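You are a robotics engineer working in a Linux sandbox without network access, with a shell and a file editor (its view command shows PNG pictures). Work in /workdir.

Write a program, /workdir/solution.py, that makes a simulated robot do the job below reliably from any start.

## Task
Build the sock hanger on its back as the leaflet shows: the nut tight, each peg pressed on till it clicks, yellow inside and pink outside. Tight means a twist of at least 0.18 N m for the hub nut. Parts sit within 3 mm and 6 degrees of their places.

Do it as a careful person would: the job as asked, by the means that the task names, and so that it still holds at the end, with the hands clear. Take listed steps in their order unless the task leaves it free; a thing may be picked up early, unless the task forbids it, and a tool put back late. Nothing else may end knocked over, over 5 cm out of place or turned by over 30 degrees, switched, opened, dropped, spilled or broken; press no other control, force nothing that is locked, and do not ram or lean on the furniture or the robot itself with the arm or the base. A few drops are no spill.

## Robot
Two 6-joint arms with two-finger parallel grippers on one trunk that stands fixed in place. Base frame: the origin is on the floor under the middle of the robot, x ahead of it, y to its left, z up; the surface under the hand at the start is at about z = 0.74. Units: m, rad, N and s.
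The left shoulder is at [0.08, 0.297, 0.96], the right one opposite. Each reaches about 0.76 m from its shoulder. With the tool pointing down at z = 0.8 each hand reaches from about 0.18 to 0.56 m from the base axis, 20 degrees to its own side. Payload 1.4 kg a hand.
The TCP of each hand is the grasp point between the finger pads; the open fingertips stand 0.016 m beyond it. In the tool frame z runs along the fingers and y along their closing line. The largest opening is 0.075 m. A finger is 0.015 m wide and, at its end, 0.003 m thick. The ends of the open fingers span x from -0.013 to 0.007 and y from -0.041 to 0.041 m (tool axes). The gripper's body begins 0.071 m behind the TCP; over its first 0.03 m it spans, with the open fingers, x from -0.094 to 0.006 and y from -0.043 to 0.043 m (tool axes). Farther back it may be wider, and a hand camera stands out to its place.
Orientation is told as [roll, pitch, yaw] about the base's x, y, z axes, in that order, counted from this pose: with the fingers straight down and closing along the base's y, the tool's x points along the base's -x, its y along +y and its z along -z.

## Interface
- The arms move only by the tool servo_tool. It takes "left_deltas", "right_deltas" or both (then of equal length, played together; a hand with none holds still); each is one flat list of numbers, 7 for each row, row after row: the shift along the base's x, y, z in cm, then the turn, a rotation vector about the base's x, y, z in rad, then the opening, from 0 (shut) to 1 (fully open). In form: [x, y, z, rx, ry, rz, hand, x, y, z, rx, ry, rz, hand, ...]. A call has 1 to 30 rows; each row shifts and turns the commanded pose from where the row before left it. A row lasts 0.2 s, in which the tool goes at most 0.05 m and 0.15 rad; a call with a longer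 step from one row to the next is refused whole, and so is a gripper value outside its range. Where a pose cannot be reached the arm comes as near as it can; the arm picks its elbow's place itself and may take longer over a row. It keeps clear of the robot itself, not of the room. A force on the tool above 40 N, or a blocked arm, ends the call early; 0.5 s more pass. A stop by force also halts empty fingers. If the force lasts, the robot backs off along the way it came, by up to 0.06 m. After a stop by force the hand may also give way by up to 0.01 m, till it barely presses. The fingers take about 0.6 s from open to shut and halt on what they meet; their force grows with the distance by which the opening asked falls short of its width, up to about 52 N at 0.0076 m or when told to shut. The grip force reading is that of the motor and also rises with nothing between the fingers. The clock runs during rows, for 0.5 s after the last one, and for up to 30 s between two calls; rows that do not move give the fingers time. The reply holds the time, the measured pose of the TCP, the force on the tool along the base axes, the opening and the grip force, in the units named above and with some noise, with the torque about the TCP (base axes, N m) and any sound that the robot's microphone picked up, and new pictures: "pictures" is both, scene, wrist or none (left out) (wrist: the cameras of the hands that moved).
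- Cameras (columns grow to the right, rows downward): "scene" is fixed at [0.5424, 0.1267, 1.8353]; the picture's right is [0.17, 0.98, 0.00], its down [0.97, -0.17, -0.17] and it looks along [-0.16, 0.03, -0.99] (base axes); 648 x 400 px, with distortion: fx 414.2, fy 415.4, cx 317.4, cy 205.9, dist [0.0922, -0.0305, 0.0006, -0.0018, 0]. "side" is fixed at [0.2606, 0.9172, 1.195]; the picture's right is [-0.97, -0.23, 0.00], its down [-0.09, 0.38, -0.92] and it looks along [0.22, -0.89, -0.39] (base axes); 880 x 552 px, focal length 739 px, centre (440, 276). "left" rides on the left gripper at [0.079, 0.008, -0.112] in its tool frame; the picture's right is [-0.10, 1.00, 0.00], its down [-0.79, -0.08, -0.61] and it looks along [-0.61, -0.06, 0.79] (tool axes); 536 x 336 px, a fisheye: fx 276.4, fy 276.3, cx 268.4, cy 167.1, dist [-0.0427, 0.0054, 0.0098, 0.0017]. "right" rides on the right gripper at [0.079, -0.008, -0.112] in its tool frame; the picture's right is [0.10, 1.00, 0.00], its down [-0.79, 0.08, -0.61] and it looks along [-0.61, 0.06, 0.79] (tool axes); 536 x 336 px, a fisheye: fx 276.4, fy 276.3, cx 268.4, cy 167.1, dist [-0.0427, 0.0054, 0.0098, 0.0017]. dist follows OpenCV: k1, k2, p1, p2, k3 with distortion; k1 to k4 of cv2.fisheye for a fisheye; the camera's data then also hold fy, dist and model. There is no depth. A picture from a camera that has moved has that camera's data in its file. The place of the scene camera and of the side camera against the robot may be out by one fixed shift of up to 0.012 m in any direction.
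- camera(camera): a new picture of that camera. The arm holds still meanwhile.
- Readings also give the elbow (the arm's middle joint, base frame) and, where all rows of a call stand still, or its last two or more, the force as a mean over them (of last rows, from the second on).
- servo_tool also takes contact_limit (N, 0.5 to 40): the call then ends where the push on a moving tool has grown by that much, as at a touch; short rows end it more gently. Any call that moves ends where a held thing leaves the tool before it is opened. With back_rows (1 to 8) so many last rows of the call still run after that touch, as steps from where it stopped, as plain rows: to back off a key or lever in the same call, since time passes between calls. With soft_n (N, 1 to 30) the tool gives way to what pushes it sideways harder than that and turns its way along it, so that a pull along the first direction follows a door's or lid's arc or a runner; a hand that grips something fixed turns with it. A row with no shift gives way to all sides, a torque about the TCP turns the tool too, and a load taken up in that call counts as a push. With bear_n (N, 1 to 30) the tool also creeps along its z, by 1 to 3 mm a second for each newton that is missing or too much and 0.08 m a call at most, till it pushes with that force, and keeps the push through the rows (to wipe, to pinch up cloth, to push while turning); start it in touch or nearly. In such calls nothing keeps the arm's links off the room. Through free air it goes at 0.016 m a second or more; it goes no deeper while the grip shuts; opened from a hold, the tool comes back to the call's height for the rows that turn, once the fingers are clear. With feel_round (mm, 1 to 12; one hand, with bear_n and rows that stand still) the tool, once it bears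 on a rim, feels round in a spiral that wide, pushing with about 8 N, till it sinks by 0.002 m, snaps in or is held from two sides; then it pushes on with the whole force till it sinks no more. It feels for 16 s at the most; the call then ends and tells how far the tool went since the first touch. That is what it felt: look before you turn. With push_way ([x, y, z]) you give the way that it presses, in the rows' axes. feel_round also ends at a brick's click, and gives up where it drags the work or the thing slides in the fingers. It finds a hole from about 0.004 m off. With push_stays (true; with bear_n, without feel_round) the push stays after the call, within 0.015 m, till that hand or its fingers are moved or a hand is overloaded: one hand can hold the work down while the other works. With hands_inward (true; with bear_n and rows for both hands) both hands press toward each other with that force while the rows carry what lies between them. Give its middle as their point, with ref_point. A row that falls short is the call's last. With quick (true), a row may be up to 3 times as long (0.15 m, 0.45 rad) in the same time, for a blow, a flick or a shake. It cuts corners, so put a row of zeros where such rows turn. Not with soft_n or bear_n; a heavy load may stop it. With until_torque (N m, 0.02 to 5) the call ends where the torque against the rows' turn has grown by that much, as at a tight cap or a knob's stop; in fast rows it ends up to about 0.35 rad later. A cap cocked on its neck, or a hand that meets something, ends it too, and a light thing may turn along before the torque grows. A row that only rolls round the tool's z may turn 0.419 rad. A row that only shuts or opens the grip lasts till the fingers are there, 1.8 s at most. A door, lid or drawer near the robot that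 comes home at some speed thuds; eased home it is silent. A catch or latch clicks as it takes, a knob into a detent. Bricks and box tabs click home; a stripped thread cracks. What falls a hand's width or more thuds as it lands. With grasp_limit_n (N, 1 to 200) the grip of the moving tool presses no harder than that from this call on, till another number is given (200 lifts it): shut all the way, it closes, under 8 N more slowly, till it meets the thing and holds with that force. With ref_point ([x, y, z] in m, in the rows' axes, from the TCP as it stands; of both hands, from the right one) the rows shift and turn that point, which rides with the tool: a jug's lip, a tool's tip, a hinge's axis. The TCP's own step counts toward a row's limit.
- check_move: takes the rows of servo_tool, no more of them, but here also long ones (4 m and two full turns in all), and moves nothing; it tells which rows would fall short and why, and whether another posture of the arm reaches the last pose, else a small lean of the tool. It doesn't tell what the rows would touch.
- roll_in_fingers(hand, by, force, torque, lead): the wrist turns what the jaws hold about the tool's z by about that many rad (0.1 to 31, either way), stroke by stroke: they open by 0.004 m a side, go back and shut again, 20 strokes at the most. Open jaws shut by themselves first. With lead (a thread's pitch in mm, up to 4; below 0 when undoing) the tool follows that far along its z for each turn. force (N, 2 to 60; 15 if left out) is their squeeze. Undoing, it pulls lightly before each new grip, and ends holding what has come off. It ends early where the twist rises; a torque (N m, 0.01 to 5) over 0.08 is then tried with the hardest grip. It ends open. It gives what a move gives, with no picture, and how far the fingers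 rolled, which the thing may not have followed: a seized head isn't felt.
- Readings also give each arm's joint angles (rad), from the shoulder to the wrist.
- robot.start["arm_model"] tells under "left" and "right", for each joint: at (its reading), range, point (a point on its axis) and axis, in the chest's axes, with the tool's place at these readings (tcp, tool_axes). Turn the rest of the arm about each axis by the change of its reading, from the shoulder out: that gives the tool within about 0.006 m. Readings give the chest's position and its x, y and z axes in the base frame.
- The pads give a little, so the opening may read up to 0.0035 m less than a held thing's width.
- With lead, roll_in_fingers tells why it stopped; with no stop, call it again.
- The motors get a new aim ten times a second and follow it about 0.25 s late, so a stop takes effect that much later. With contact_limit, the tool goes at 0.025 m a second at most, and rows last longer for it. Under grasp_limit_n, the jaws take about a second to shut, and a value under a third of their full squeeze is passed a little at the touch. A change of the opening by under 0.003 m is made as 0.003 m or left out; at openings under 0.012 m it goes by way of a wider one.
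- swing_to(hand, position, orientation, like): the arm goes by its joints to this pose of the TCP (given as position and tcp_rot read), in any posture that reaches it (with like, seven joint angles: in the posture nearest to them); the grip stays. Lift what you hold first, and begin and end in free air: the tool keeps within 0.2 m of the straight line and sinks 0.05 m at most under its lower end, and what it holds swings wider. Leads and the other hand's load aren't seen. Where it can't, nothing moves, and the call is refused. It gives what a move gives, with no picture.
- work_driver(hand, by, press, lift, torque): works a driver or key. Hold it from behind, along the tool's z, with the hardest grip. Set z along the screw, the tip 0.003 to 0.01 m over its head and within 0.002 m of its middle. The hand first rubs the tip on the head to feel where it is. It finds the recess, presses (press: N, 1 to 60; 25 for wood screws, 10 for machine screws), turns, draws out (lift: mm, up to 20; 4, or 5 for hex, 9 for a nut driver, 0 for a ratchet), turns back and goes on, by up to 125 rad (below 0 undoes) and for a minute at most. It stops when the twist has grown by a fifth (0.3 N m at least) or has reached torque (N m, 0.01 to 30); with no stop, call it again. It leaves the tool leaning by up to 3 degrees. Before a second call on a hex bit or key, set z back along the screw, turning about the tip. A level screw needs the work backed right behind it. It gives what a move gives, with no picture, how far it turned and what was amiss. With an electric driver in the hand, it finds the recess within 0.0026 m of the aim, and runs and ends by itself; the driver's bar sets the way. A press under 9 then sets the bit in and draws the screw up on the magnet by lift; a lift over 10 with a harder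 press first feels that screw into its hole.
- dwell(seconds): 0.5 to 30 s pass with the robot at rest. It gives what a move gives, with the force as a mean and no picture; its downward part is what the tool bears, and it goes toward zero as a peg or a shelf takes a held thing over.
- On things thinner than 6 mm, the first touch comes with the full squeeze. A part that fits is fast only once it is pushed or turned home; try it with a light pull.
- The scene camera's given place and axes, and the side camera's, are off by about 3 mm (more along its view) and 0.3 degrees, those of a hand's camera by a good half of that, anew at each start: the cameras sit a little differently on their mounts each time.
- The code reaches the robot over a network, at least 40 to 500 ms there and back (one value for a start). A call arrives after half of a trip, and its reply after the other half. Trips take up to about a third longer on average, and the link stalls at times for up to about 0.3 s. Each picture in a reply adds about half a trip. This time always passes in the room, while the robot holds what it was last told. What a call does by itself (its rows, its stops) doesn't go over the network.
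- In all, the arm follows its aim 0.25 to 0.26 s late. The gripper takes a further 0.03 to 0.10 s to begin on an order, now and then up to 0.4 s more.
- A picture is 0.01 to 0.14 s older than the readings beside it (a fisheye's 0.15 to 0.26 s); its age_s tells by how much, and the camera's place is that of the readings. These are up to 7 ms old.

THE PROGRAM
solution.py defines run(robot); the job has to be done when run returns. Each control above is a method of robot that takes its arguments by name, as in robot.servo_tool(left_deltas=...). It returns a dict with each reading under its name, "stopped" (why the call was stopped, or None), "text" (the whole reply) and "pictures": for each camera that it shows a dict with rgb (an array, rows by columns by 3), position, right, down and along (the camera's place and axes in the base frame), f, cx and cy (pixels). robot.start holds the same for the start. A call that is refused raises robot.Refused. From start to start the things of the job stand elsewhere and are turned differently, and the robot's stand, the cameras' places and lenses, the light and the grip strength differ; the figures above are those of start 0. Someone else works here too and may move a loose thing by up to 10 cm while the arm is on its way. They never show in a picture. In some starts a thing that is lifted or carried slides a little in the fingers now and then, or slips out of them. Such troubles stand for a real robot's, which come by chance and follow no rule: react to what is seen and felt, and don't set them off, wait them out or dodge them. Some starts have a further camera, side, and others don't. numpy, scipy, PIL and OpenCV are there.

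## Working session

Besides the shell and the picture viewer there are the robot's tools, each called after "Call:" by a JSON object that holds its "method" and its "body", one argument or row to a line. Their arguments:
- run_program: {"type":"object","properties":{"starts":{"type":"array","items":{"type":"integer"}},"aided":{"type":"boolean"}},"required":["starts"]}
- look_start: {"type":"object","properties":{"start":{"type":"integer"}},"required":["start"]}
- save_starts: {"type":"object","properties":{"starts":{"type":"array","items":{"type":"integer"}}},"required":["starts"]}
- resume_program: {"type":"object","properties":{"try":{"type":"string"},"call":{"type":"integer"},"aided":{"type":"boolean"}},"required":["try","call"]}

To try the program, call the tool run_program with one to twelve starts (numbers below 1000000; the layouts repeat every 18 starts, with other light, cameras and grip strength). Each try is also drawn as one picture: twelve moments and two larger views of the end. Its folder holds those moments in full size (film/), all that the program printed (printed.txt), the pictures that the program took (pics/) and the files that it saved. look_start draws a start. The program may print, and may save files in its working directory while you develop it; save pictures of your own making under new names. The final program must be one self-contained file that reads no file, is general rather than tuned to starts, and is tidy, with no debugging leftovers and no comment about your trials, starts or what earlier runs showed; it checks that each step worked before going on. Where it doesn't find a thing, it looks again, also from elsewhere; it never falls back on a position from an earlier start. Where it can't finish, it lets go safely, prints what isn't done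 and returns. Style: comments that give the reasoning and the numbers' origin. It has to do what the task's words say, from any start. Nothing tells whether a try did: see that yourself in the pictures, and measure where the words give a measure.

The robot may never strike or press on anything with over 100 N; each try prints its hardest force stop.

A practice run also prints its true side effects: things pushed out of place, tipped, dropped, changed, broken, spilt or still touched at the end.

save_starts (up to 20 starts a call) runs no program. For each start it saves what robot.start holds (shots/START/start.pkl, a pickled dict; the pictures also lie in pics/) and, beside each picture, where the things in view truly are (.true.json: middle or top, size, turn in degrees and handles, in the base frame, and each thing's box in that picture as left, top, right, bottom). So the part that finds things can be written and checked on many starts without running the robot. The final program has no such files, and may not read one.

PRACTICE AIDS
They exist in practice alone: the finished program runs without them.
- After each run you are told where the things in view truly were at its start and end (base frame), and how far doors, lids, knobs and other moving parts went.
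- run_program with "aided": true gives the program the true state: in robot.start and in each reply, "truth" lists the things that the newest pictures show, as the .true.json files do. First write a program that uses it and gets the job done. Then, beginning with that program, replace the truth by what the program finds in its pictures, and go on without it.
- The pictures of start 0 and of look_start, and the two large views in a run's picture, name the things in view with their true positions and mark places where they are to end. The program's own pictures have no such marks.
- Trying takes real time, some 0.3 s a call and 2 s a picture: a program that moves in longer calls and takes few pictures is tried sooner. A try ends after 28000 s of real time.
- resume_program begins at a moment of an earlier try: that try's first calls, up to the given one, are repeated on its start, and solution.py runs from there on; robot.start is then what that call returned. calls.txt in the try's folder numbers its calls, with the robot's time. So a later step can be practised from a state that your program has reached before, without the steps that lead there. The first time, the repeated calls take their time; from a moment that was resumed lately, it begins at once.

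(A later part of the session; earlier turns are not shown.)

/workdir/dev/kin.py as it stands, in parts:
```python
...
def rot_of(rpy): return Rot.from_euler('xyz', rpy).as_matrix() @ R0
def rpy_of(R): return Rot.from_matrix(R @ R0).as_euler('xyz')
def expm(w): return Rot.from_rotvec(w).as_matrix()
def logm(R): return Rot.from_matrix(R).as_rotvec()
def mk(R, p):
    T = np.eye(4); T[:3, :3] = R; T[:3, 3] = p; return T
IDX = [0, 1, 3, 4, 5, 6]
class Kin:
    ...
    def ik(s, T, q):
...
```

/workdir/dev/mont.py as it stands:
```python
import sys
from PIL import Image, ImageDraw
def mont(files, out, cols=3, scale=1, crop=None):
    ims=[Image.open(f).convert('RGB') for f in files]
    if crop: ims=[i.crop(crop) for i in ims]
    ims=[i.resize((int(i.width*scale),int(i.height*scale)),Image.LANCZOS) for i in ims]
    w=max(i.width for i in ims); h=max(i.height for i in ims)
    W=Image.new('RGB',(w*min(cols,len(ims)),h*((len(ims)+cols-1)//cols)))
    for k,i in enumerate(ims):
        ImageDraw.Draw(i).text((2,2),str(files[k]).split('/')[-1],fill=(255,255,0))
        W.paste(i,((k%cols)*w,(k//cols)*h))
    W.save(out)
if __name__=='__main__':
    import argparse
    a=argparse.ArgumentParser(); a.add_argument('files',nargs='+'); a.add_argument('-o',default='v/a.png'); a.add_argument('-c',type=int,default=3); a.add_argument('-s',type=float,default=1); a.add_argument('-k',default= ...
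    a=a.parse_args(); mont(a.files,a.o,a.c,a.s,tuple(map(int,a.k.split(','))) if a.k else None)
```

View /workdir/v/tops.png

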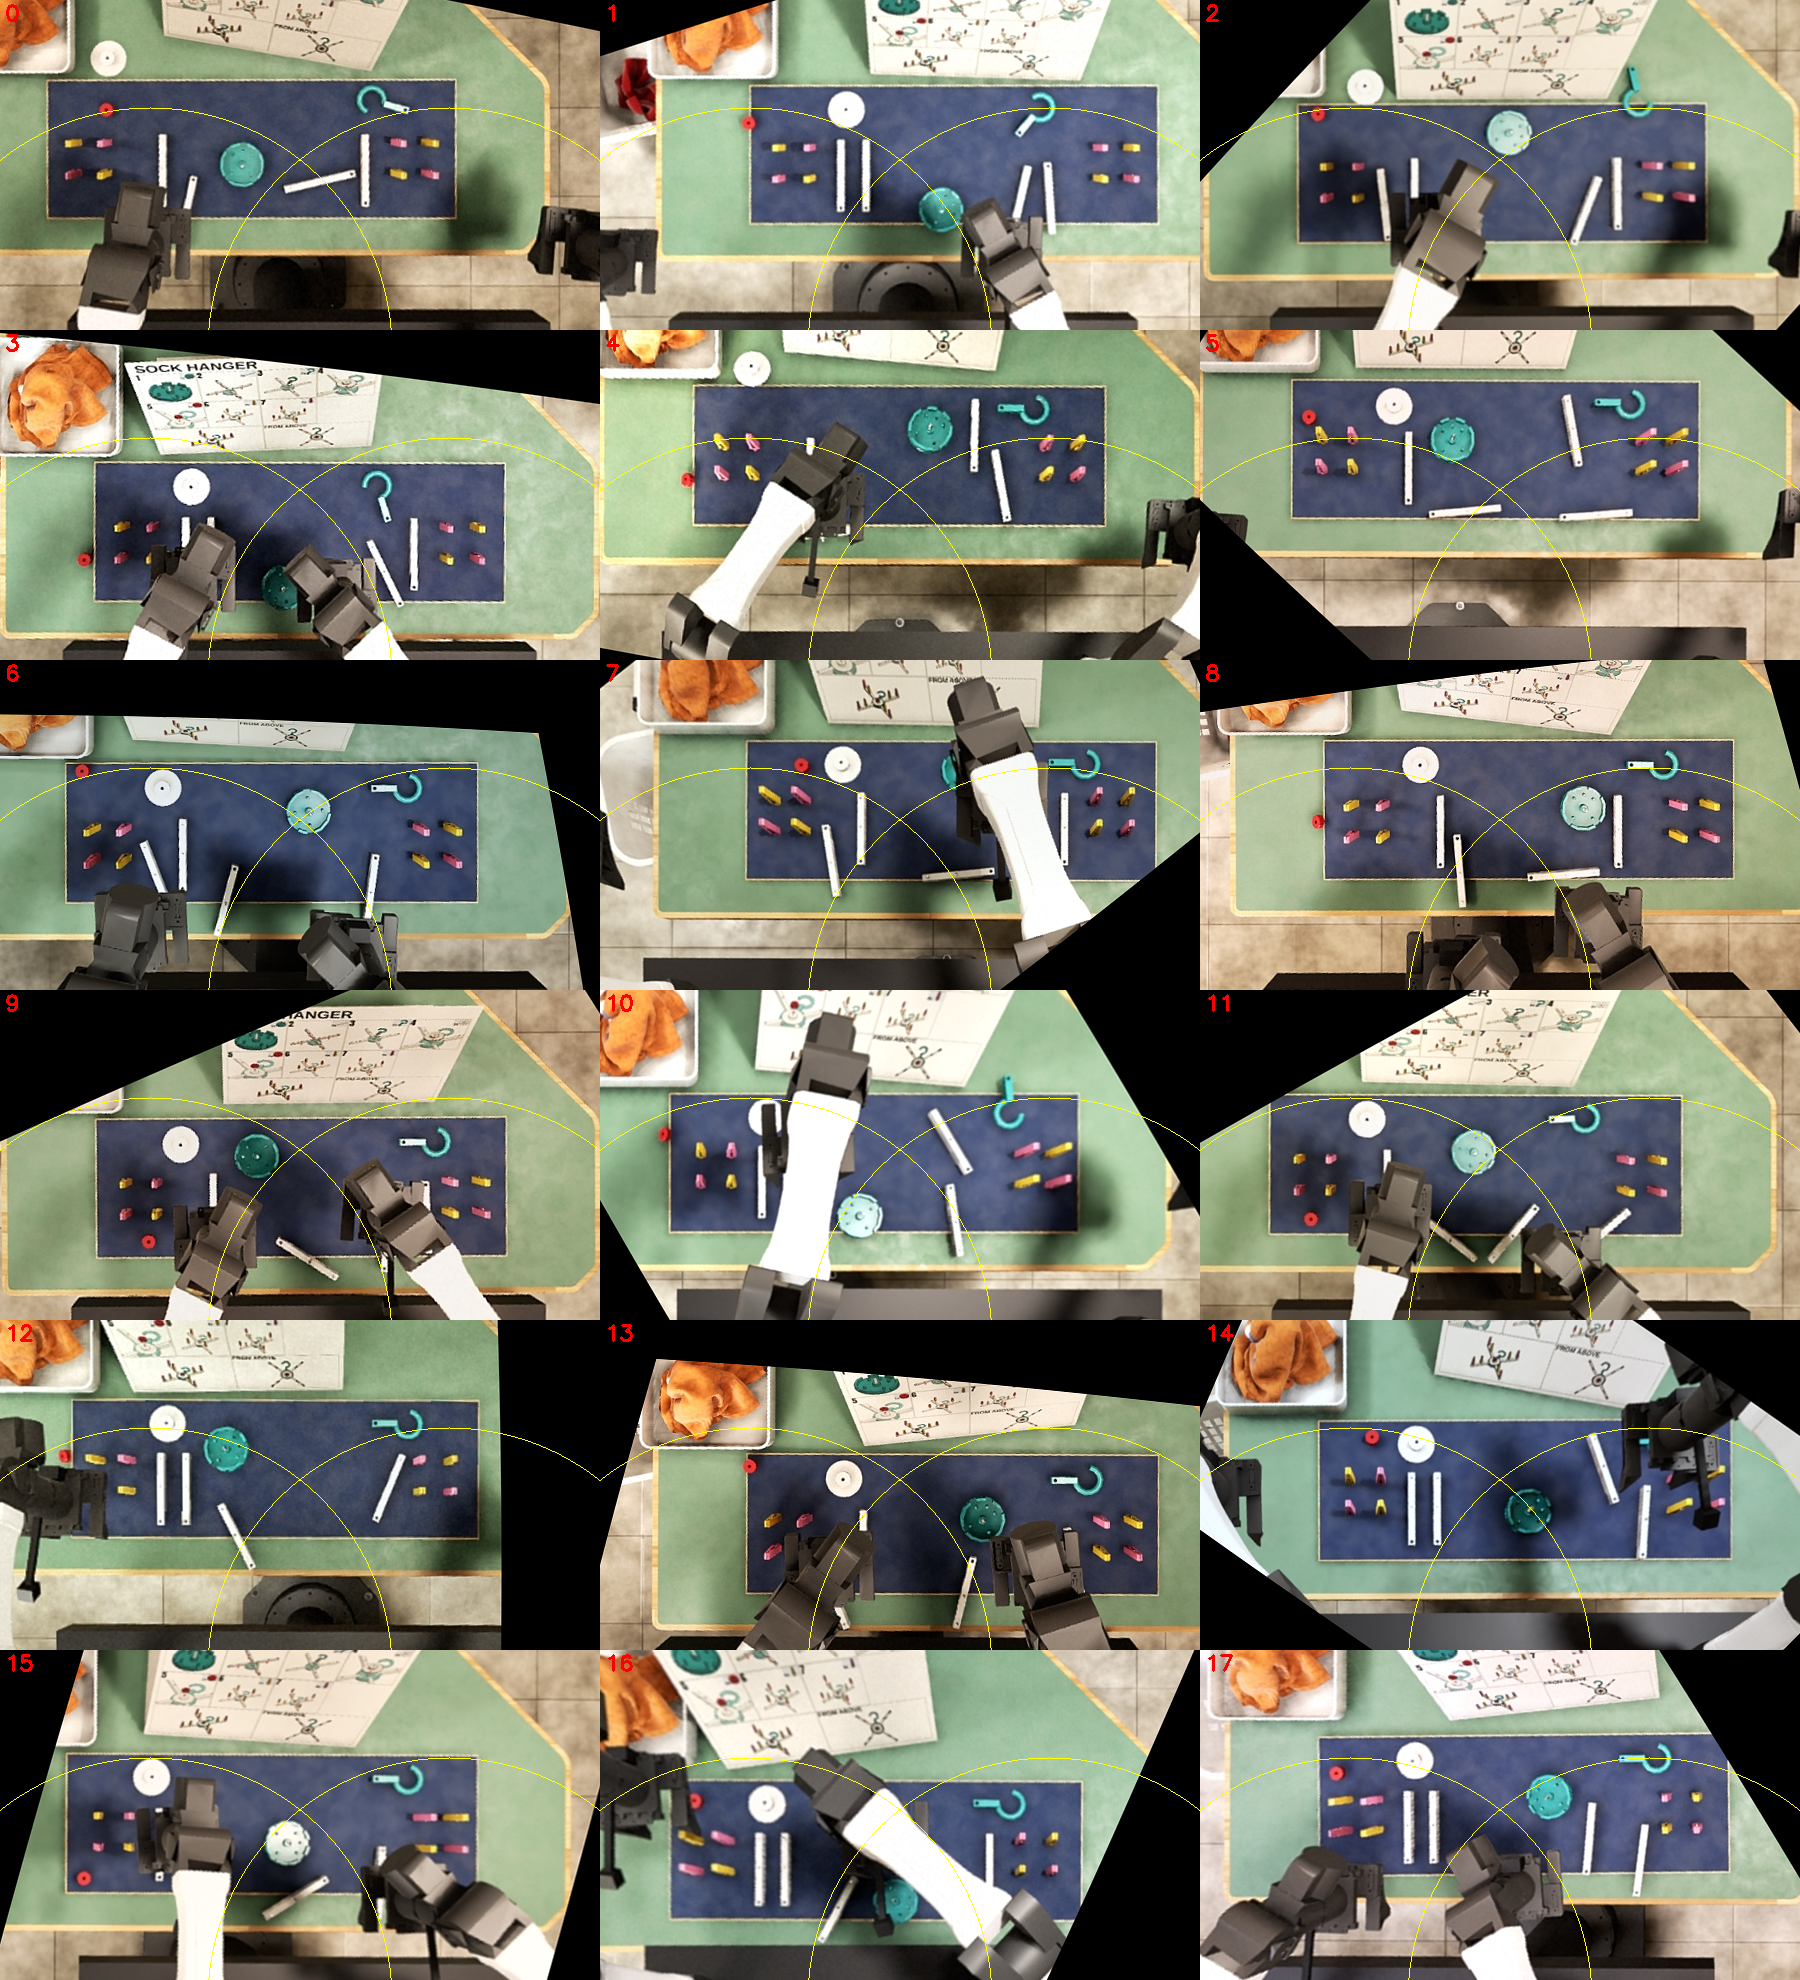

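```bash
cd /workdir; cat > dev/hand1.py <<'EOF'
import pickle, os, sys, time
LOG = []
class Hand:
    def __init__(s, robot, name):
        s.robot, s.name = robot, name
        s.take(robot.start)
        s.kin = Kin(robot.start['arm_model'][name], np.array(robot.start['chest position']))
        s.cp, s.cR, s.g = s.p.copy(), s.R.copy(), min(1, s.w / 0.075)
    def take(s, r):
        s.r = r
        s.p = np.array(r[s.name + '_position']); s.R = rot_of(r[s.name + '_tcp_rot'])
        s.f = np.array(r[s.name + '_wrist_force']); s.w = r[s.name + '_width']
        s.q = np.array(r[s.name + '_joint angles'])[IDX]
    def rows(s, rows, tag='', **kw):
        r = s.robot.servo_tool(**{s.name + '_deltas': [float(x) for x in np.ravel(rows)]}, **kw)
        s.take(r)
        LOG.append(dict(tag=tag, hand=s.name, r=r, cp=s.cp.copy(), cR=s.cR.copy()))
        return r
    def go(s, p=None, R=None, g=None, step=0.03, rstep=0.12, hold=0, tag='', quiet=False, **kw):
        p = s.cp if p is None else np.array(p, float); R = s.cR if R is None else R
        q, e, m = s.kin.ik(mk(R, p), s.q)
        if e > 1e-4 or m < 0.02:
            print(tag, 'UNREACHABLE', p, q.round(2), e, m); return None
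        g = s.g if g is None else g
        d = p - s.cp; w = logm(R @ s.cR.T)
        n = int(max(1, np.ceil(np.linalg.norm(d) / step), np.ceil(np.linalg.norm(w) / rstep)))
        rows = [[*(d / n * 100), *(w / n), g]] * n + [[0] * 6 + [g]] * hold
        s.cp, s.cR, s.g = p.copy(), R.copy(), g
        while len(rows) > 30:
            s.rows(rows[:30]); rows = rows[30:]
        r = s.rows(rows, tag, **kw)
        short = [v for k, v in r.items() if 'reach' in k]
        if not quiet: print(tag, 't', r['t'], 'err mm', np.round((s.p - s.cp) * 1e3, 1), 'deg', np.round(np.degrees(logm(s.R @ s.cR.T)), 2), 'f', s.f, 'w', s.w, r['stopped'], short or '')
        if short or r['stopped']: s.cp, s.cR = s.p.copy(), s.R.copy()
        return r
def dump():
    pickle.dump(LOG, open('log.pkl', 'wb'))
EOF
cat dev/kin.py dev/hand1.py > solution.py; cat >> solution.py <<'EOF'
def run(robot):
    L, Rr = Hand(robot, 'left'), Hand(robot, 'right')
    def view(h, tgt, rpy, tag, dist=0.15, ang=20):
        # target seen 'ang' degrees off the tool's z (the picture's middle is 37.6)
        R = rot_of(rpy); a = np.radians(ang)
        p = np.array(tgt) - R @ (np.array([0.079, 0, -0.112]) + dist * np.array([-np.sin(a), 0, np.cos(a)]))
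        h.go(p, R, 1.0, hold=3, tag=tag, pictures='wrist')
    def up(h, z=0.88): h.go([*h.cp[:2], z], quiet=True)
    Rr.go([0.3, -0.3, 0.95], rot_of([0, 0, 0]))
    view(L, [0.555, 0.175, 0.79], [0, -0.3, 0], 'iso', 0.18, 27)
    L.go([0.4, 0.2, 0.88], rot_of([0, 0, 0]))
    view(L, [0.455, 0.215, 0.755], [0, 0, 0], 'disc', 0.15)
    view(L, [0.455, 0.215, 0.755], [0, -0.6, 0], 'disc', 0.16, 27)
    up(L)
    view(L, [0.324, 0.2, 0.76], [0, 0, 0], 'arms', 0.24, 20)
    view(L, [0.324, 0.175, 0.76], [0, 0, 1.3], 'arms', 0.16, 16)
    view(L, [0.324, 0.175, 0.76], [0.5, 0, 0], 'arms', 0.24, 16)
    view(L, [0.324, 0.175, 0.76], list(rpy_of(expm([0,0,1.3]) @ rot_of([0, -0.55, 0]))), 'arms', 0.16, 22)
    up(L, 0.9)
    view(L, [0.31, 0.427, 0.747], [0, 0, 0], 'nut', 0.22, 15)
    view(L, [0.31, 0.437, 0.747], [0, 0, 0], 'nut', 0.16, 15)
    view(L, [0.31, 0.437, 0.747], [0, -0.4, 0], 'nut', 0.15, 25)
    up(L, 0.9)
    view(L, [0.32, 0.315, 0.785], [0, -0.6, 0], 'pegs', 0.18, 22)
    up(L, 0.9)
    view(L, [0.32, 0.315, 0.785], list(rpy_of(expm([0,0,1.3]) @ rot_of([0, -0.5, 0]))), 'pegs', 0.2, 22)
    view(L, [0.35, 0.315, 0.785], [0, 0, 0], 'pegs', 0.19, 15)
    L.go([0.3, 0.45, 0.95], rot_of([0, 0, 0]))
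    view(Rr, [0.545, -0.035, 0.79], [0, -0.3, 0], 'above', 0.25, 27)
    view(Rr, [0.545, -0.035, 0.79], [0, -0.3, 0], 'above', 0.18, 27)
    Rr.go([0.4, -0.15, 0.88], rot_of([0, 0, 0]))
    view(Rr, [0.438, -0.159, 0.755], [0, 0, 0], 'hook', 0.17, 20)
    view(Rr, [0.438, -0.159, 0.755], [0, 0, 1.3], 'hook', 0.15, 18)
    view(Rr, [0.438, -0.159, 0.755], list(rpy_of(expm([0,0,1.5]) @ rot_of([0, -0.4, 0]))), 'hook', 0.16, 26)
    up(Rr, 0.9)
    for yaw, pit in ((0, 0), (1.0, 0), (2.0, 0), (1.0, -0.4)):
        view(Rr, [0.256, 0.032, 0.765], list(rpy_of(expm([0,0,yaw]) @ rot_of([0, pit, 0]))), 'hub', 0.165, 20)
    Rr.go([0.42, -0.05, 0.83], rot_of([0, 0, 0.5]), hold=3)
    for ax in range(3):
        for d in (0.5, 0.5, 0.5, 0.5, -0.5, -0.5, -0.5, -0.5, -0.5, -0.5, 2, -2, 0):
            Rr.go(Rr.cp + np.eye(3)[ax] * d * 1e-3, tag='step %d %.1f' % (ax, d))
    for g in (0.5, 0.25, 0.16, 0.0):
        Rr.go(g=g, hold=5, tag='grip', pictures='wrist')
    dump()
EOF
```

```text
(no output)
```

Call:
{"method": "run_program", "body": {
  "starts": [3],
  "aided": true
}}

```text
start 3: the program ran to its end; ended at 130 s after 75 calls; force stops 0; side effects: none; picture: runs/004_start3/film.png
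truly, at the start (base frame, m): hanger hub middle [0.256, 0.032, 0.766], turned 57.0 degrees; hanger arm middle [0.324, 0.225, 0.759], turned 0.0 degrees; hanger arm middle [0.324, 0.175, 0.759], turned 0.0 degrees; hanger arm middle [0.286, -0.169, 0.759], turned 26.0 degrees; hanger arm middle [0.324, -0.225, 0.759], turned 0.0 degrees; hanger hook middle [0.438, -0.159, 0.755], turned 17.0 degrees; clamp disc middle [0.455, 0.215, 0.753], turned -90.0 degrees; hub nut middle [0.31, 0.427, 0.747], turned -176.0 degrees; yellow hanger peg middle [0.32, 0.285, 0.78], turned -90.0 degrees; yellow hanger peg middle [0.38, 0.345, 0.78], turned -90.0 degrees; yellow hanger peg middle [0.32, -0.285, 0.78], turned -90.0 degrees; yellow hanger peg middle [0.38, -0.345, 0.78], turned -90.0 degrees; pink hanger peg middle [0.38, 0.285, 0.78], turned -90.0 degrees; pink hanger peg middle [0.32, 0.345, 0.78], turned -90.0 degrees; pink hanger peg middle [0.38, -0.285, 0.78], turned -90.0 degrees; pink hanger peg middle [0.32, -0.345, 0.78], turned -90.0 degrees
truly, at the end (base frame, m): hanger hub middle [0.256, 0.032, 0.766], turned 57.0 degrees; hanger arm middle [0.324, 0.225, 0.759], turned 0.0 degrees; hanger arm middle [0.324, 0.175, 0.759], turned 0.0 degrees; hanger arm middle [0.286, -0.169, 0.759], turned 26.0 degrees; hanger arm middle [0.324, -0.225, 0.759], turned 0.0 degrees; hanger hook middle [0.438, -0.159, 0.755], turned 17.0 degrees; clamp disc middle [0.455, 0.215, 0.753], turned -90.0 degrees; hub nut middle [0.31, 0.427, 0.747], turned -176.0 degrees; yellow hanger peg middle [0.32, 0.285, 0.78], turned -90.0 degrees; yellow hanger peg middle [0.38, 0.345, 0.78], turned -90.0 degrees; yellow hanger peg middle [0.32, -0.285, 0.78], turned -90.0 degrees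; yellow hanger peg middle [0.38, -0.345, 0.78], turned -90.0 degrees; pink hanger peg middle [0.38, 0.285, 0.78], turned -90.0 degrees; pink hanger peg middle [0.32, 0.345, 0.78], turned -90.0 degrees; pink hanger peg middle [0.38, -0.285, 0.78], turned -90.0 degrees; pink hanger peg middle [0.32, -0.345, 0.78], turned -90.0 degrees
f [0.7 0.8 0.1] w 0.0751 None 
step 1 -0.5 t 103.0 err mm [-0.7  0.2  0.4] deg [-0.05 -0.16  0.23] f [ 2.9  1.9 -0.2] w 0.0751 None 
step 1 -0.5 t 104.0 err mm [-0.8  0.6  0.3] deg [-0.15 -0.21  0.23] f [2.8 2.1 0.2] w 0.0751 None 
step 1 -0.5 t 104.9 err mm [-0.5  0.8  0.4] deg [-0.15 -0.21  0.17] f [ 0.1 -0.7 -1.1] w 0.0751 None 
step 1 -0.5 t 105.8 err mm [-0.1  1.3  0.6] deg [-0.12 -0.26  0.17] f [-0.6 -0.2 -2. ] w 0.0751 None 
step 1 -0.5 t 106.7 err mm [-0.7  0.7  0. ] deg [-0.1  -0.18  0.06] f [-4.5 -2.6 -0.8] w 0.0751 None 
step 1 2.0 t 107.7 err mm [-0.1  1.1  1.4] deg [ 0.09 -0.41  0.23] f [-2.1 -2.9 -0.4] w 0.0751 None 
step 1 -2.0 t 108.6 err mm [-0.4  1.5  0.8] deg [-0.02 -0.21  0.17] f [2.4 1.7 0. ] w 0.0751 None 
step 1 0.0 t 109.5 err mm [-0.4  1.5  0.8] deg [-0.02 -0.21  0.17] f [ 2.4  2.2 -1.3] w 0.0751 None 
step 2 0.5 t 110.4 err mm [-0.4  1.5  0.3] deg [-0.02 -0.21  0.17] f [ 2.8  1.1 -0.4] w 0.0751 None 
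step 2 0.5 t 111.4 err mm [-0.1  1.   0.7] deg [-0.02 -0.21  0.17] f [-5.3 -3.3 -0.5] w 0.0751 None 
step 2 0.5 t 112.4 err mm [0.2 1.7 1.3] deg [ 0.04 -0.31  0.17] f [-1.5 -0.7 -0.7] w 0.0751 None 
step 2 0.5 t 113.3 err mm [0.3 1.8 0.8] deg [ 0.09 -0.41  0.17] f [-0.9 -1.2 -0.8] w 0.0751 None 
step 2 -0.5 t 114.2 err mm [0.3 1.8 1.3] deg [ 0.09 -0.41  0.17] f [-1.  -0.4 -0.1] w 0.0751 None 
step 2 -0.5 t 115.2 err mm [0.3 1.8 1.9] deg [ 0.09 -0.41  0.17] f [-2.5 -0.5 -0.8] w 0.0751 None 
step 2 -0.5 t 116.1 err mm [-0.5  1.4  1.2] deg [ 0.01 -0.26  0.11] f [-0.7  0.  -0.2] w 0.0751 None 
step 2 -0.5 t 117.0 err mm [-0.4  1.4  1.8] deg [ 0.01 -0.26  0.11] f [ 0.   0.8 -0.3] w 0.0751 None 
step 2 -0.5 t 118.0 err mm [-0.3  1.1  1.1] deg [ 0.01 -0.26  0.11] f [-6.6 -4.5  1.3] w 0.0751 None 
step 2 -0.5 t 118.9 err mm [-0.1  1.6  1.9] deg [ 0.04 -0.31  0.11] f [-1.6 -1.4 -0.1] w 0.0751 None 
step 2 2.0 t 119.8 err mm [-0.4  0.9  0.1] deg [ 0.09 -0.28  0.06] f [ 2.7  2.6 -0.6] w 0.0751 None 
step 2 -2.0 t 120.7 err mm [0.1 1.5 1.8] deg [ 0.09 -0.41  0.06] f [1.1 0.7 0.8] w 0.0751 None 
step 2 0.0 t 121.6 err mm [0.1 1.4 1.8] deg [ 0.04 -0.31  0.17] f [-0.6  0.   0.3] w 0.0751 None 
grip t 123.7 err mm [-0.2  1.4  1.5] deg [ 0.04 -0.31  0.17] f [ 0.  -0.2  0.6] w 0.0381 None 
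grip t 126.0 err mm [0.1 1.1 1.2] deg [ 0.04 -0.31  0.06] f [0.  0.7 0. ] w 0.0189 None 
grip t 128.0 err mm [0.  1.2 1.2] deg [ 0.04 -0.31  0.06] f [0.2 0.2 0. ] w 0.0118 None 
grip t 130.2 err mm [0.  1.3 1.2] deg [ 0.04 -0.31  0.06] f [ 0.7 -0.2 -0.5] w 0.0 None
```

```bash
cd /workdir; head -48 runs/004_start3/printed.txt | cut -c1-140; ls runs/004_start3/pics/*png | tr '\n' ' ' | sed 's/runs.004_start3.pics.//g'; python3 dev/mont.py $(ls runs/004_start3/pics/*.png | grep -v 000_ | head -21) -o v/a.png -k 100,0,436,230 -c 5
```

```text
 t 2.5 err mm [-0.5 -0.6 -1.2] deg [-0.29 -0.11 -0.  ] f [-2.1  0.9 -1.3] w 0.0751 None 
iso t 6.0 err mm [ 0.9 -1.4  0.7] deg [-0.22  0.11  0.05] f [-4.   0.7 -0.2] w 0.0751 None 
 t 7.8 err mm [ 0.5  1.4 -1.7] deg [0.11 0.   0.  ] f [ 4.8 -1.3 -0.4] w 0.0751 None 
disc t 10.1 err mm [ 0.9 -0.1  1.4] deg [ 0.17 -0.29  0.23] f [-4.   0.8  2.3] w 0.0751 None 
disc t 12.6 err mm [ 0.3 -0.2 -0.3] deg [-0.14  0.06 -0.04] f [ 0.2  0.4 -1.2] w 0.0751 None 
arms t 16.5 err mm [-0.4  0.9  1. ] deg [ 0.23 -0.06 -0.29] f [ 0.5  0.6 -0.2] w 0.0751 None 
arms t 20.1 err mm [ 0.4 -0.4  0.5] deg [-0.06 -0.22 -0.4 ] f [-0.2 -0.5  1.1] w 0.0751 None 
arms t 23.9 err mm [0.6 0.5 0.2] deg [-0.34 -0.12  0.23] f [-1.8  1.3  0.2] w 0.0751 None 
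arms t 27.8 err mm [ 0.3  0.3 -0.4] deg [-0.1   0.49 -0.13] f [ 1.1 -2.1 -1.1] w 0.0751 None 
nut t 33.1 err mm [ 0.2 -0.2 -0.6] deg [ 0.11 -0.29 -0.11] f [-0.3 -0.1  0.8] w 0.0751 None 
nut t 35.1 err mm [ 0.3 -0.4 -0.3] deg [ 0.11 -0.23  0.  ] f [-0.9 -0.4  0.4] w 0.0751 None 
nut t 37.4 err mm [-0.8 -0.4 -1. ] deg [ 0.21  0.17 -0.2 ] f [ 1.5  0.4 -1. ] w 0.0751 None 
pegs t 41.6 err mm [ 0.3 -0.5  0.6] deg [ 0.19  0.17 -0.39] f [0.8 0.8 0.9] w 0.0751 None 
pegs t 46.5 err mm [ 0.4 -0.1  1.2] deg [-0.06  0.02 -0.29] f [-0.8 -0.2  0.9] w 0.0751 None 
pegs t 50.4 err mm [ 0.7 -0.1 -1. ] deg [ 0.29 -0.23  0.23] f [-2.2 -0.6  0.4] w 0.0751 None 
 t 52.6 err mm [ 0.6 -0.5 -1.7] deg [0.4  0.12 0.29] f [ 0.5  0.4 -0.9] w 0.0751 None 
above t 56.1 err mm [ 0.8 -0.8 -1. ] deg [0.22 0.11 0.18] f [-4.3 -2.8 -0.9] w 0.0751 None 
above t 58.1 err mm [ 1.6 -0.8  1. ] deg [ 0.16 -0.23 -0.06] f [-4.8 -3.5  0. ] w 0.0751 None 
 t 60.2 err mm [ 0.4 -1.3 -2.4] deg [-0.   -0.11 -0.23] f [4.5 1.9 0.3] w 0.0751 None 
hook t 62.3 err mm [-1.6 -1.8  0.5] deg [-0.11 -0.11 -0.23] f [-1.5 -0.4 -0.7] w 0.0751 None 
hook t 65.9 err mm [-0.6 -0.8 -1.3] deg [-0.19  0.17 -0.06] f [0.7 1.4 0.6] w 0.0751 None 
hook t 68.2 err mm [-1.9 -0.4 -1.8] deg [-0.12 -0.1  -0.27] f [ 2.2 -1.6 -0.9] w 0.0751 None 
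hub t 73.8 err mm [-1.2 -0.3 -1.2] deg [ 0.06 -0.17  0.17] f [-1.4 -2.2 -0.1] w 0.0751 None 
hub t 77.0 err mm [-0.6  0.2 -0.9] deg [ 0.27 -0.11 -0.23] f [ 0.6 -0.3  0.2] w 0.0751 None 
hub t 79.6 err mm [ 2.  -1.1 -2.4] deg [-0.26  0.21 -7.79] f [ 0.8  2.2 -0.7] w 0.0751 None ["row 9 (row 9: the arm would meet the robot's b
hub t 82.6 err mm [-0.6  0.9  0.4] deg [-0.17 -0.27  0.38] f [ 0.9  1.5 -0.6] w 0.0751 None 
 t 85.5 err mm [-0.7  2.2  0.5] deg [ 0.15 -0.51  0.34] f [-2.2 -2.5 -0.1] w 0.0751 None 
step 0 0.5 t 86.4 err mm [0.  2.5 0.7] deg [ 0.15 -0.51  0.23] f [-3.  -2.3  0.3] w 0.0751 None 
step 0 0.5 t 87.3 err mm [-0.4  2.5  0.8] deg [ 0.15 -0.51  0.23] f [-2.  -1.6 -1.2] w 0.0751 None 
step 0 0.5 t 88.2 err mm [0.1 2.  1.3] deg [ 0.15 -0.51  0.17] f [-3.5 -2.3 -0.1] w 0.0751 None 
step 0 0.5 t 89.2 err mm [-0.4  2.   1.3] deg [ 0.15 -0.51  0.17] f [-2.7 -1.6 -0.2] w 0.0751 None 
step 0 -0.5 t 90.1 err mm [0.1 2.  1.3] deg [ 0.15 -0.51  0.17] f [-2.6 -1.8 -0.1] w 0.0751 None 
step 0 -0.5 t 91.0 err mm [0.  1.2 0.5] deg [ 0.04 -0.31  0.17] f [4.4 3.1 0. ] w 0.0751 None 
step 0 -0.5 t 91.9 err mm [0.1 1.2 0.3] deg [ 0.01 -0.26  0.17] f [2.5 2.6 0.4] w 0.0751 None 
step 0 -0.5 t 92.9 err mm [-1.   1.   0.6] deg [-0.1  -0.18  0.23] f [ 2.5  2.5 -0.5] w 0.0751 None 
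step 0 -0.5 t 93.8 err mm [-1.3  0.8  0.5] deg [-0.15 -0.08  0.23] f [3.  1.8 0. ] w 0.0751 None 
step 0 -0.5 t 94.7 err mm [-0.8  0.8  0.5] deg [-0.15 -0.08  0.23] f [ 3.1  2.7 -0.4] w 0.0751 None 
step 0 2.0 t 95.6 err mm [-0.3  1.   1.8] deg [ 0.04 -0.31  0.17] f [-6.1 -4.5 -0.2] w 0.0751 None 
step 0 -2.0 t 96.6 err mm [-1.1  0.5  0. ] deg [-0.2  -0.11  0.23] f [ 3.6  2.6 -0.5] w 0.0751 None 
step 0 0.0 t 97.5 err mm [-1.2  0.5 -0.1] deg [-0.2  -0.11  0.23] f [2.6 3.3 0.9] w 0.0751 None 
step 1 0.5 t 98.4 err mm [-0.2  1.   0.6] deg [-0.02 -0.21  0.29] f [-4.4 -3.3 -0.7] w 0.0751 None 
step 1 0.5 t 99.3 err mm [0.2 1.3 1.2] deg [ 0.09 -0.41  0.23] f [-2.2 -1.3 -0.5] w 0.0751 None 
step 1 0.5 t 100.3 err mm [0.5 0.9 1.5] deg [ 0.09 -0.41  0.23] f [-2.6 -1.9  0.8] w 0.0751 None 
step 1 0.5 t 101.2 err mm [0.5 0.4 1.5] deg [ 0.09 -0.41  0.23] f [-2.  -2.1  0.4] w 0.0751 None 
step 1 -0.5 t 102.1 err mm [-0.2  1.   1. ] deg [ 0.09 -0.41  0.23] f [0.7 0.8 0.1] w 0.0751 None 
step 1 -0.5 t 103.0 err mm [-0.7  0.2  0.4] deg [-0.05 -0.16  0.23] f [ 2.9  1.9 -0.2] w 0.0751 None 
step 1 -0.5 t 104.0 err mm [-0.8  0.6  0.3] deg [-0.15 -0.21  0.23] f [2.8 2.1 0.2] w 0.0751 None 
step 1 -0.5 t 104.9 err mm [-0.5  0.8  0.4] deg [-0.15 -0.21  0.17] f [ 0.1 -0.7 -1.1] w 0.0751 None 
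000_left.png 000_right.png 000_scene.png 000_side.png 002_left.png 005_left.png 006_left.png 009_left.png 010_left.png 012_left.png 013_left.png 016_left.png 018_left.png 019_left.png 022_left.png 024_left.png 026_left.png 029_right.png 030_right.png 033_right.png 034_right.png 036_right.png 038_right.png 040_right.png 041_right.png 043_right.png 091_right.png 092_right.png 093_right.png 095_right.png 
```

View /workdir/v/a.png

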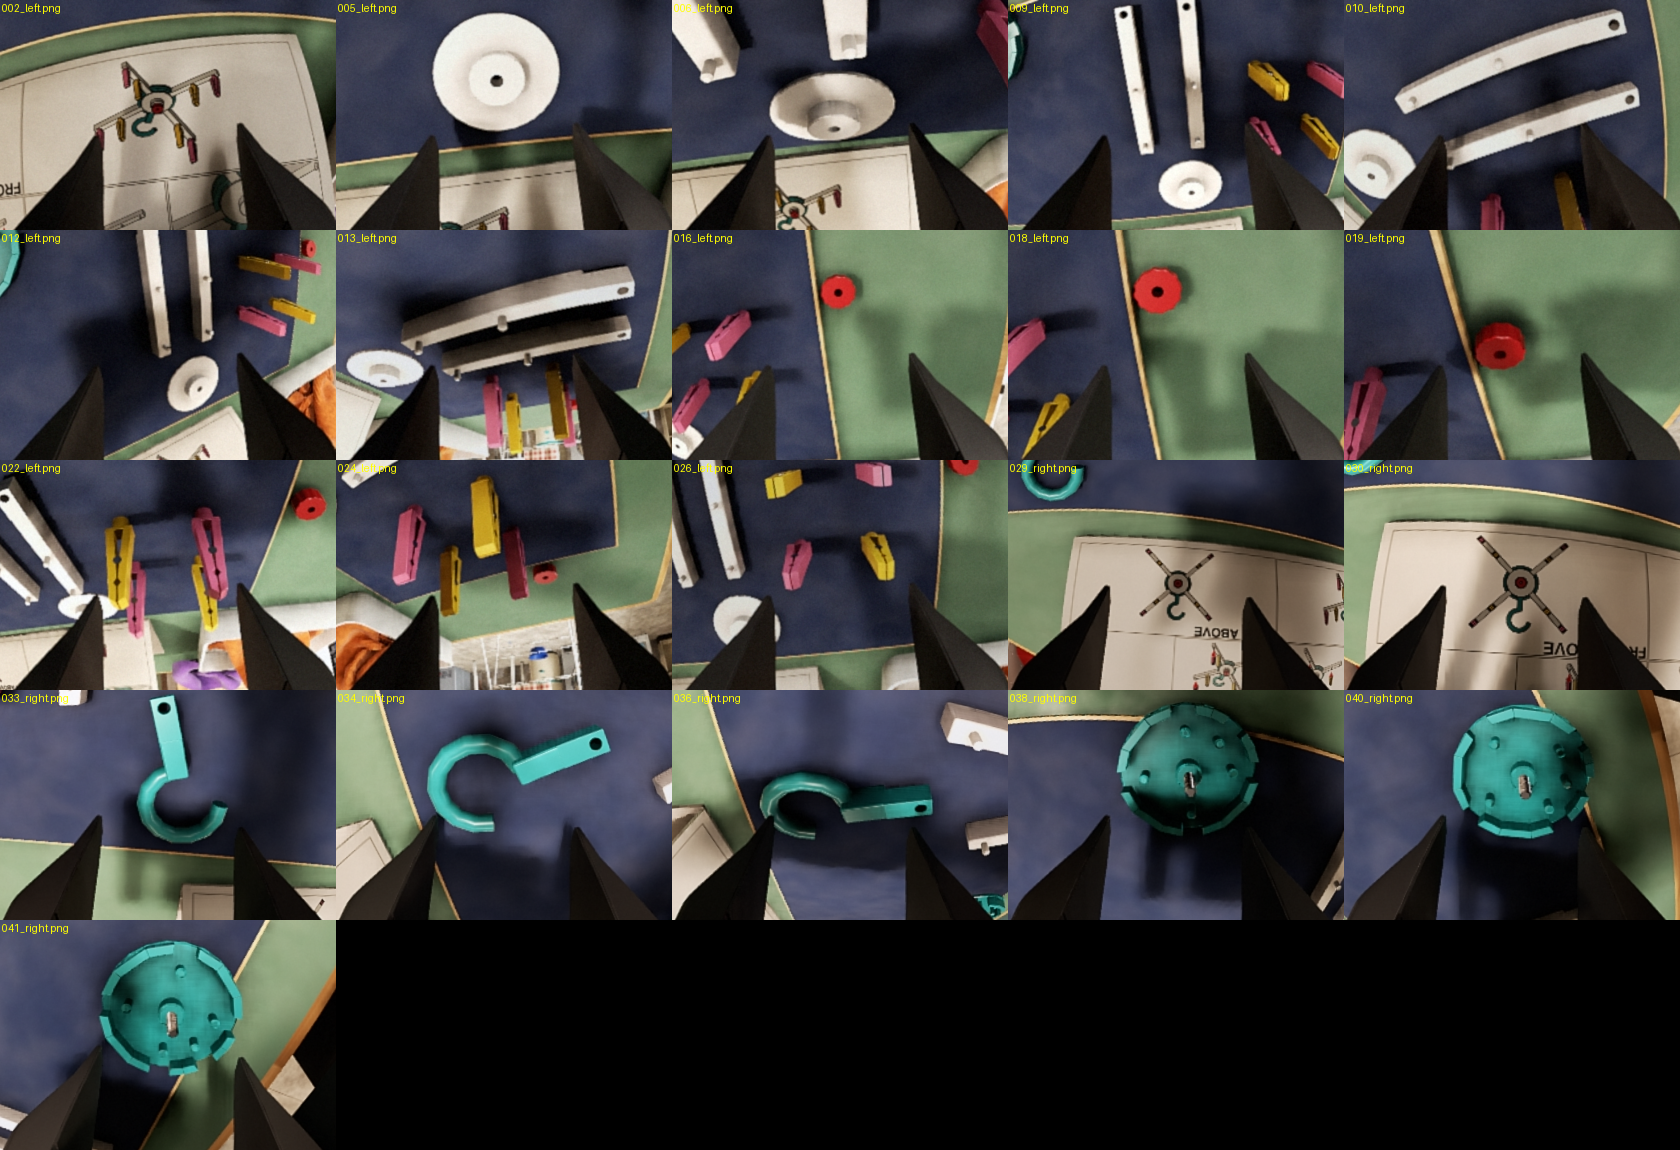

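```bash
cd /workdir; python3 -c "
from PIL import Image
P='runs/004_start3/pics/'
cs=[('002_left',(185,45,335,195),1),('030_right',(210,60,350,200),1),('034_right',(185,20,385,220),0),('013_left',(155,0,405,250),0),('036_right',(180,20,380,220),0),('022_left',(190,30,350,190),0)]
W=Image.new('RGB',(1800,1200))
for k,(f,c,r) in enumerate(cs):
    W.paste(Image.open(P+f+'.png').crop(c).resize((600,600),Image.BICUBIC).rotate(180*r).point(lambda v:255*(v/255)**0.7),((k%3)*600,(k//3)*600))
W.save('v/a.png')
"
```

```text
(no output)
```

View /workdir/v/a.png

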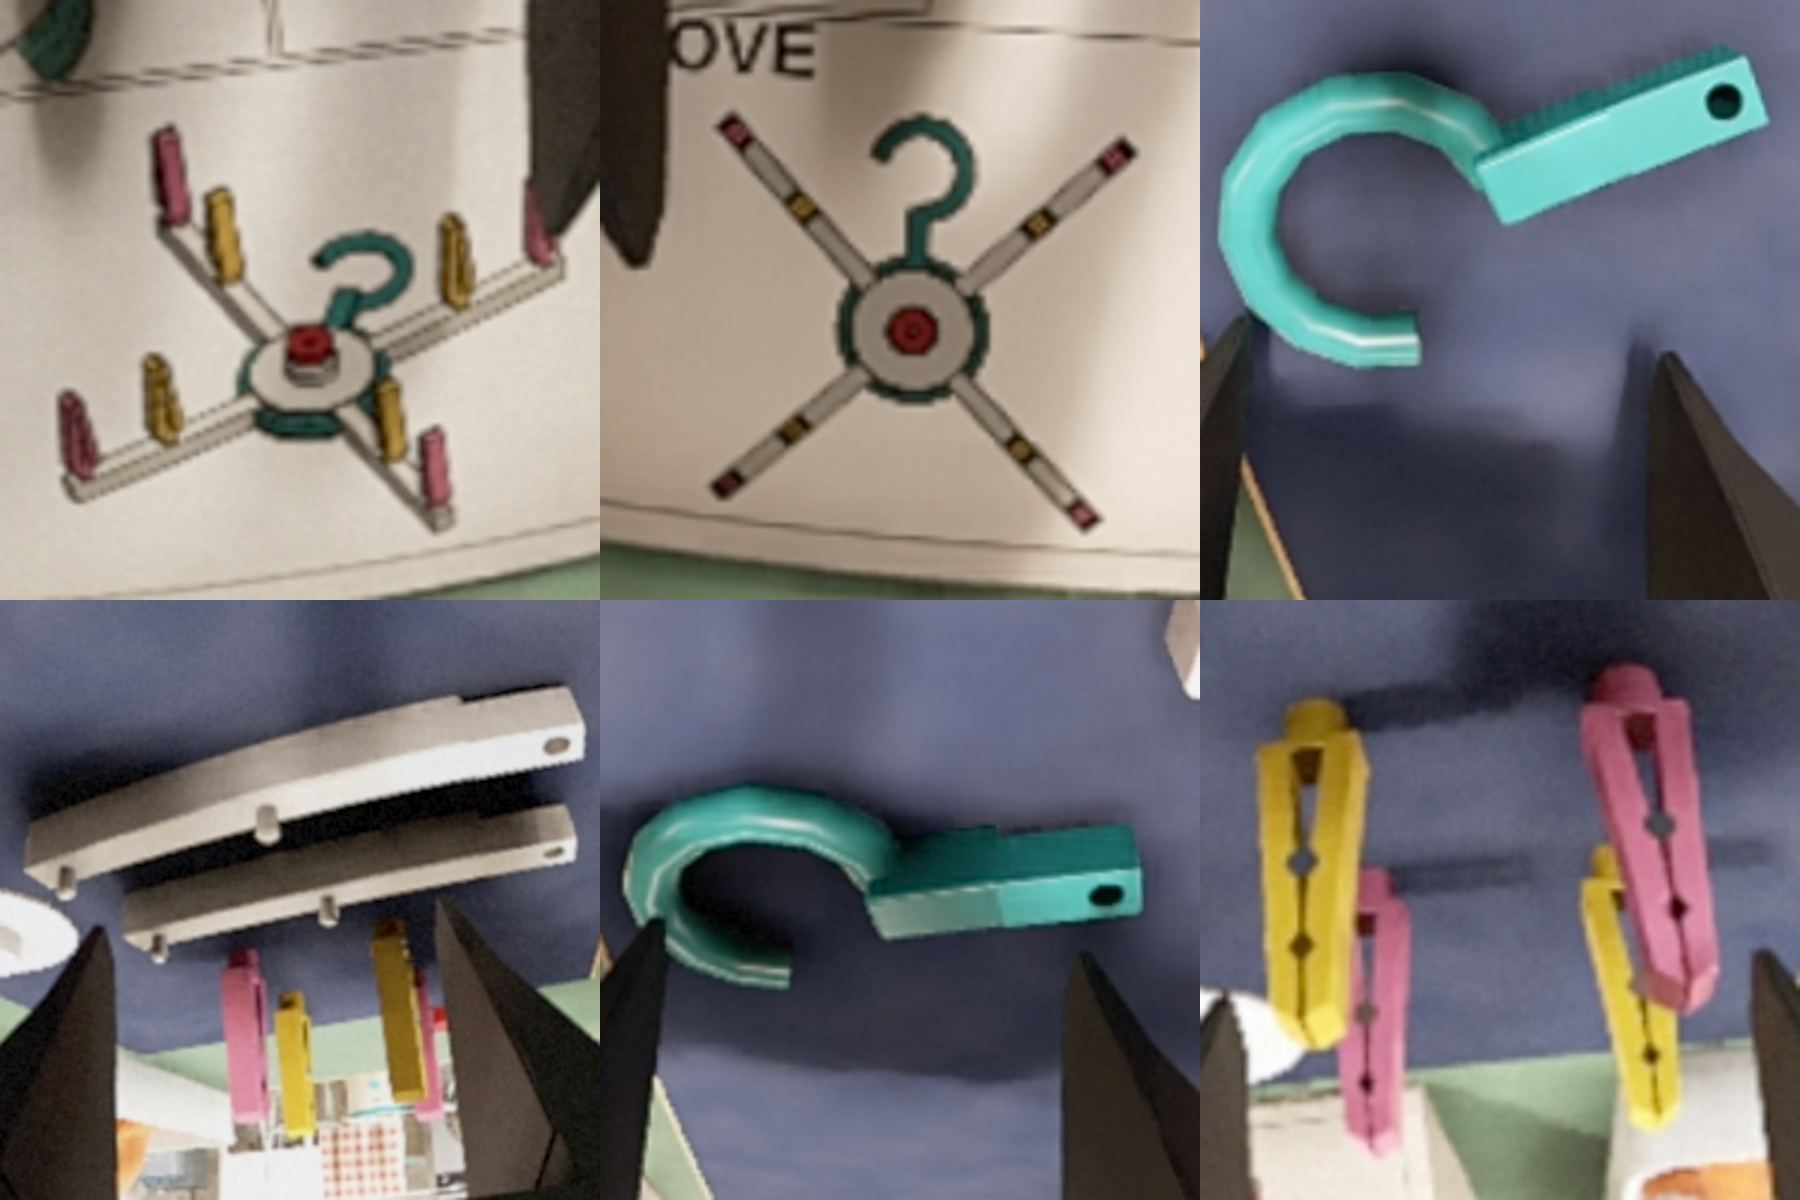

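Call:
{"method": "save_starts", "body": {
  "starts": [18,19,20,21,22,23,24,25,26,27,28,29,30,31,32,33,34,35]
}}

```text
shots/18: start.pkl, pics/000_scene.true.json, pics/000_right.true.json, pics/000_left.true.json, pics/000_side.true.json
shots/19: start.pkl, pics/000_scene.true.json, pics/000_right.true.json, pics/000_left.true.json, pics/000_side.true.json
shots/20: start.pkl, pics/000_scene.true.json, pics/000_right.true.json, pics/000_left.true.json, pics/000_side.true.json
shots/21: start.pkl, pics/000_scene.true.json, pics/000_right.true.json, pics/000_left.true.json, pics/000_side.true.json
shots/22: start.pkl, pics/000_scene.true.json, pics/000_right.true.json, pics/000_left.true.json, pics/000_side.true.json
shots/23: start.pkl, pics/000_scene.true.json, pics/000_right.true.json, pics/000_left.true.json, pics/000_side.true.json
shots/24: start.pkl, pics/000_scene.true.json, pics/000_right.true.json, pics/000_left.true.json, pics/000_side.true.json
shots/25: start.pkl, pics/000_scene.true.json, pics/000_right.true.json, pics/000_left.true.json, pics/000_side.true.json
shots/26: start.pkl, pics/000_scene.true.json, pics/000_right.true.json, pics/000_left.true.json, pics/000_side.true.json
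shots/27: start.pkl, pics/000_scene.true.json, pics/000_right.true.json, pics/000_left.true.json, pics/000_side.true.json
shots/28: start.pkl, pics/000_scene.true.json, pics/000_right.true.json, pics/000_left.true.json, pics/000_side.true.json
shots/29: start.pkl, pics/000_scene.true.json, pics/000_right.true.json, pics/000_left.true.json, pics/000_side.true.json
shots/30: start.pkl, pics/000_scene.true.json, pics/000_right.true.json, pics/000_left.true.json, pics/000_side.true.json
shots/31: start.pkl, pics/000_scene.true.json, pics/000_right.true.json, pics/000_left.true.json, pics/000_side.true.json
shots/32: start.pkl, pics/000_scene.true.json, pics/000_right.true.json, pics/000_left.true.json, pics/000_side.true.json
shots/33: start.pkl, pics/000_scene.true.json, pics/000_right.true.json, pics/000_left.true.json, pics/000_side.true.json
shots/34: start.pkl, pics/000_scene.true.json, pics/000_right.true.json, pics/000_left.true.json, pics/000_side.true.json
shots/35: start.pkl, pics/000_scene.true.json, pics/000_right.true.json, pics/000_left.true.json, pics/000_side.true.json
```

```bash
cd /workdir; python3 dev/mont.py $(for i in $(seq 0 35); do if [ $((i%2)) = 0 ]; then echo shots/$i/pics/000_left.png; else echo shots/$i/pics/000_right.png; fi; done) -o v/a.png -c 6 -s 0.56; python3 -c "
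import pickle
print([(i,'side' in pickle.load(open(f'shots/{i}/start.pkl','rb'))['pictures']) for i in range(18,36)])
for i in (0,18,1,19,4,22):
    s=pickle.load(open(f'shots/{i}/start.pkl','rb')); print(i,s['left_position'],{k:(p['f'],p['position'],p.get('dist')) for k,p in s['pictures'].items() if k in ('scene','left')})
"
```

```text
[(18, True), (19, True), (20, True), (21, True), (22, True), (23, True), (24, True), (25, True), (26, True), (27, True), (28, True), (29, True), (30, True), (31, True), (32, True), (33, True), (34, True), (35, True)]
0 [0.3036, 0.2547, 0.9875] {'scene': (414.2, array([0.5424, 0.1267, 1.8353]), array([ 0.0922, -0.0305,  0.0006, -0.0018,  0.    ])), 'left': (276.4, array([0.2235, 0.2629, 1.099 ]), array([-0.0427,  0.0054,  0.0098,  0.0017]))}
18 [0.2726, 0.2871, 0.9639] {'scene': (407.7, array([0.2393, 0.1728, 1.82  ]), array([ 0.0922, -0.0305,  0.0006, -0.0018,  0.    ])), 'left': (276.4, array([0.1922, 0.2953, 1.0758]), array([-0.0427,  0.0054,  0.0098,  0.0017]))}
1 [0.2739, 0.4416, 1.009] {'scene': (536.8, array([ 0.5054, -0.0266,  2.1907]), array([ 0.0922, -0.0305,  0.0006, -0.0018,  0.    ])), 'left': (276.4, array([0.1944, 0.4473, 1.1215]), array([-0.0427,  0.0054,  0.0098,  0.0017]))}
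19 [0.2765, 0.4454, 0.9631] {'scene': (391.2, array([ 0.4792, -0.0819,  1.8396]), array([ 0.0922, -0.0305,  0.0006, -0.0018,  0.    ])), 'left': (276.4, array([0.1974, 0.4512, 1.0754]), array([-0.0427,  0.0054,  0.0098,  0.0017]))}
4 [0.3102, 0.1233, 0.9909] {'scene': (536.8, array([0.1151, 0.0042, 2.1499]), array([ 0.0922, -0.0305,  0.0006, -0.0018,  0.    ])), 'left': (276.4, array([0.2315, 0.131 , 1.1032]), array([-0.0427,  0.0054,  0.0098,  0.0017]))}
22 [0.2495, 0.4757, 1.0151] {'scene': (419.1, array([0.4574, 0.2456, 1.8261]), array([ 0.0922, -0.0305,  0.0006, -0.0018,  0.    ])), 'left': (276.4, array([0.1717, 0.4822, 1.1274]), array([-0.0427,  0.0054,  0.0098,  0.0017]))}
```

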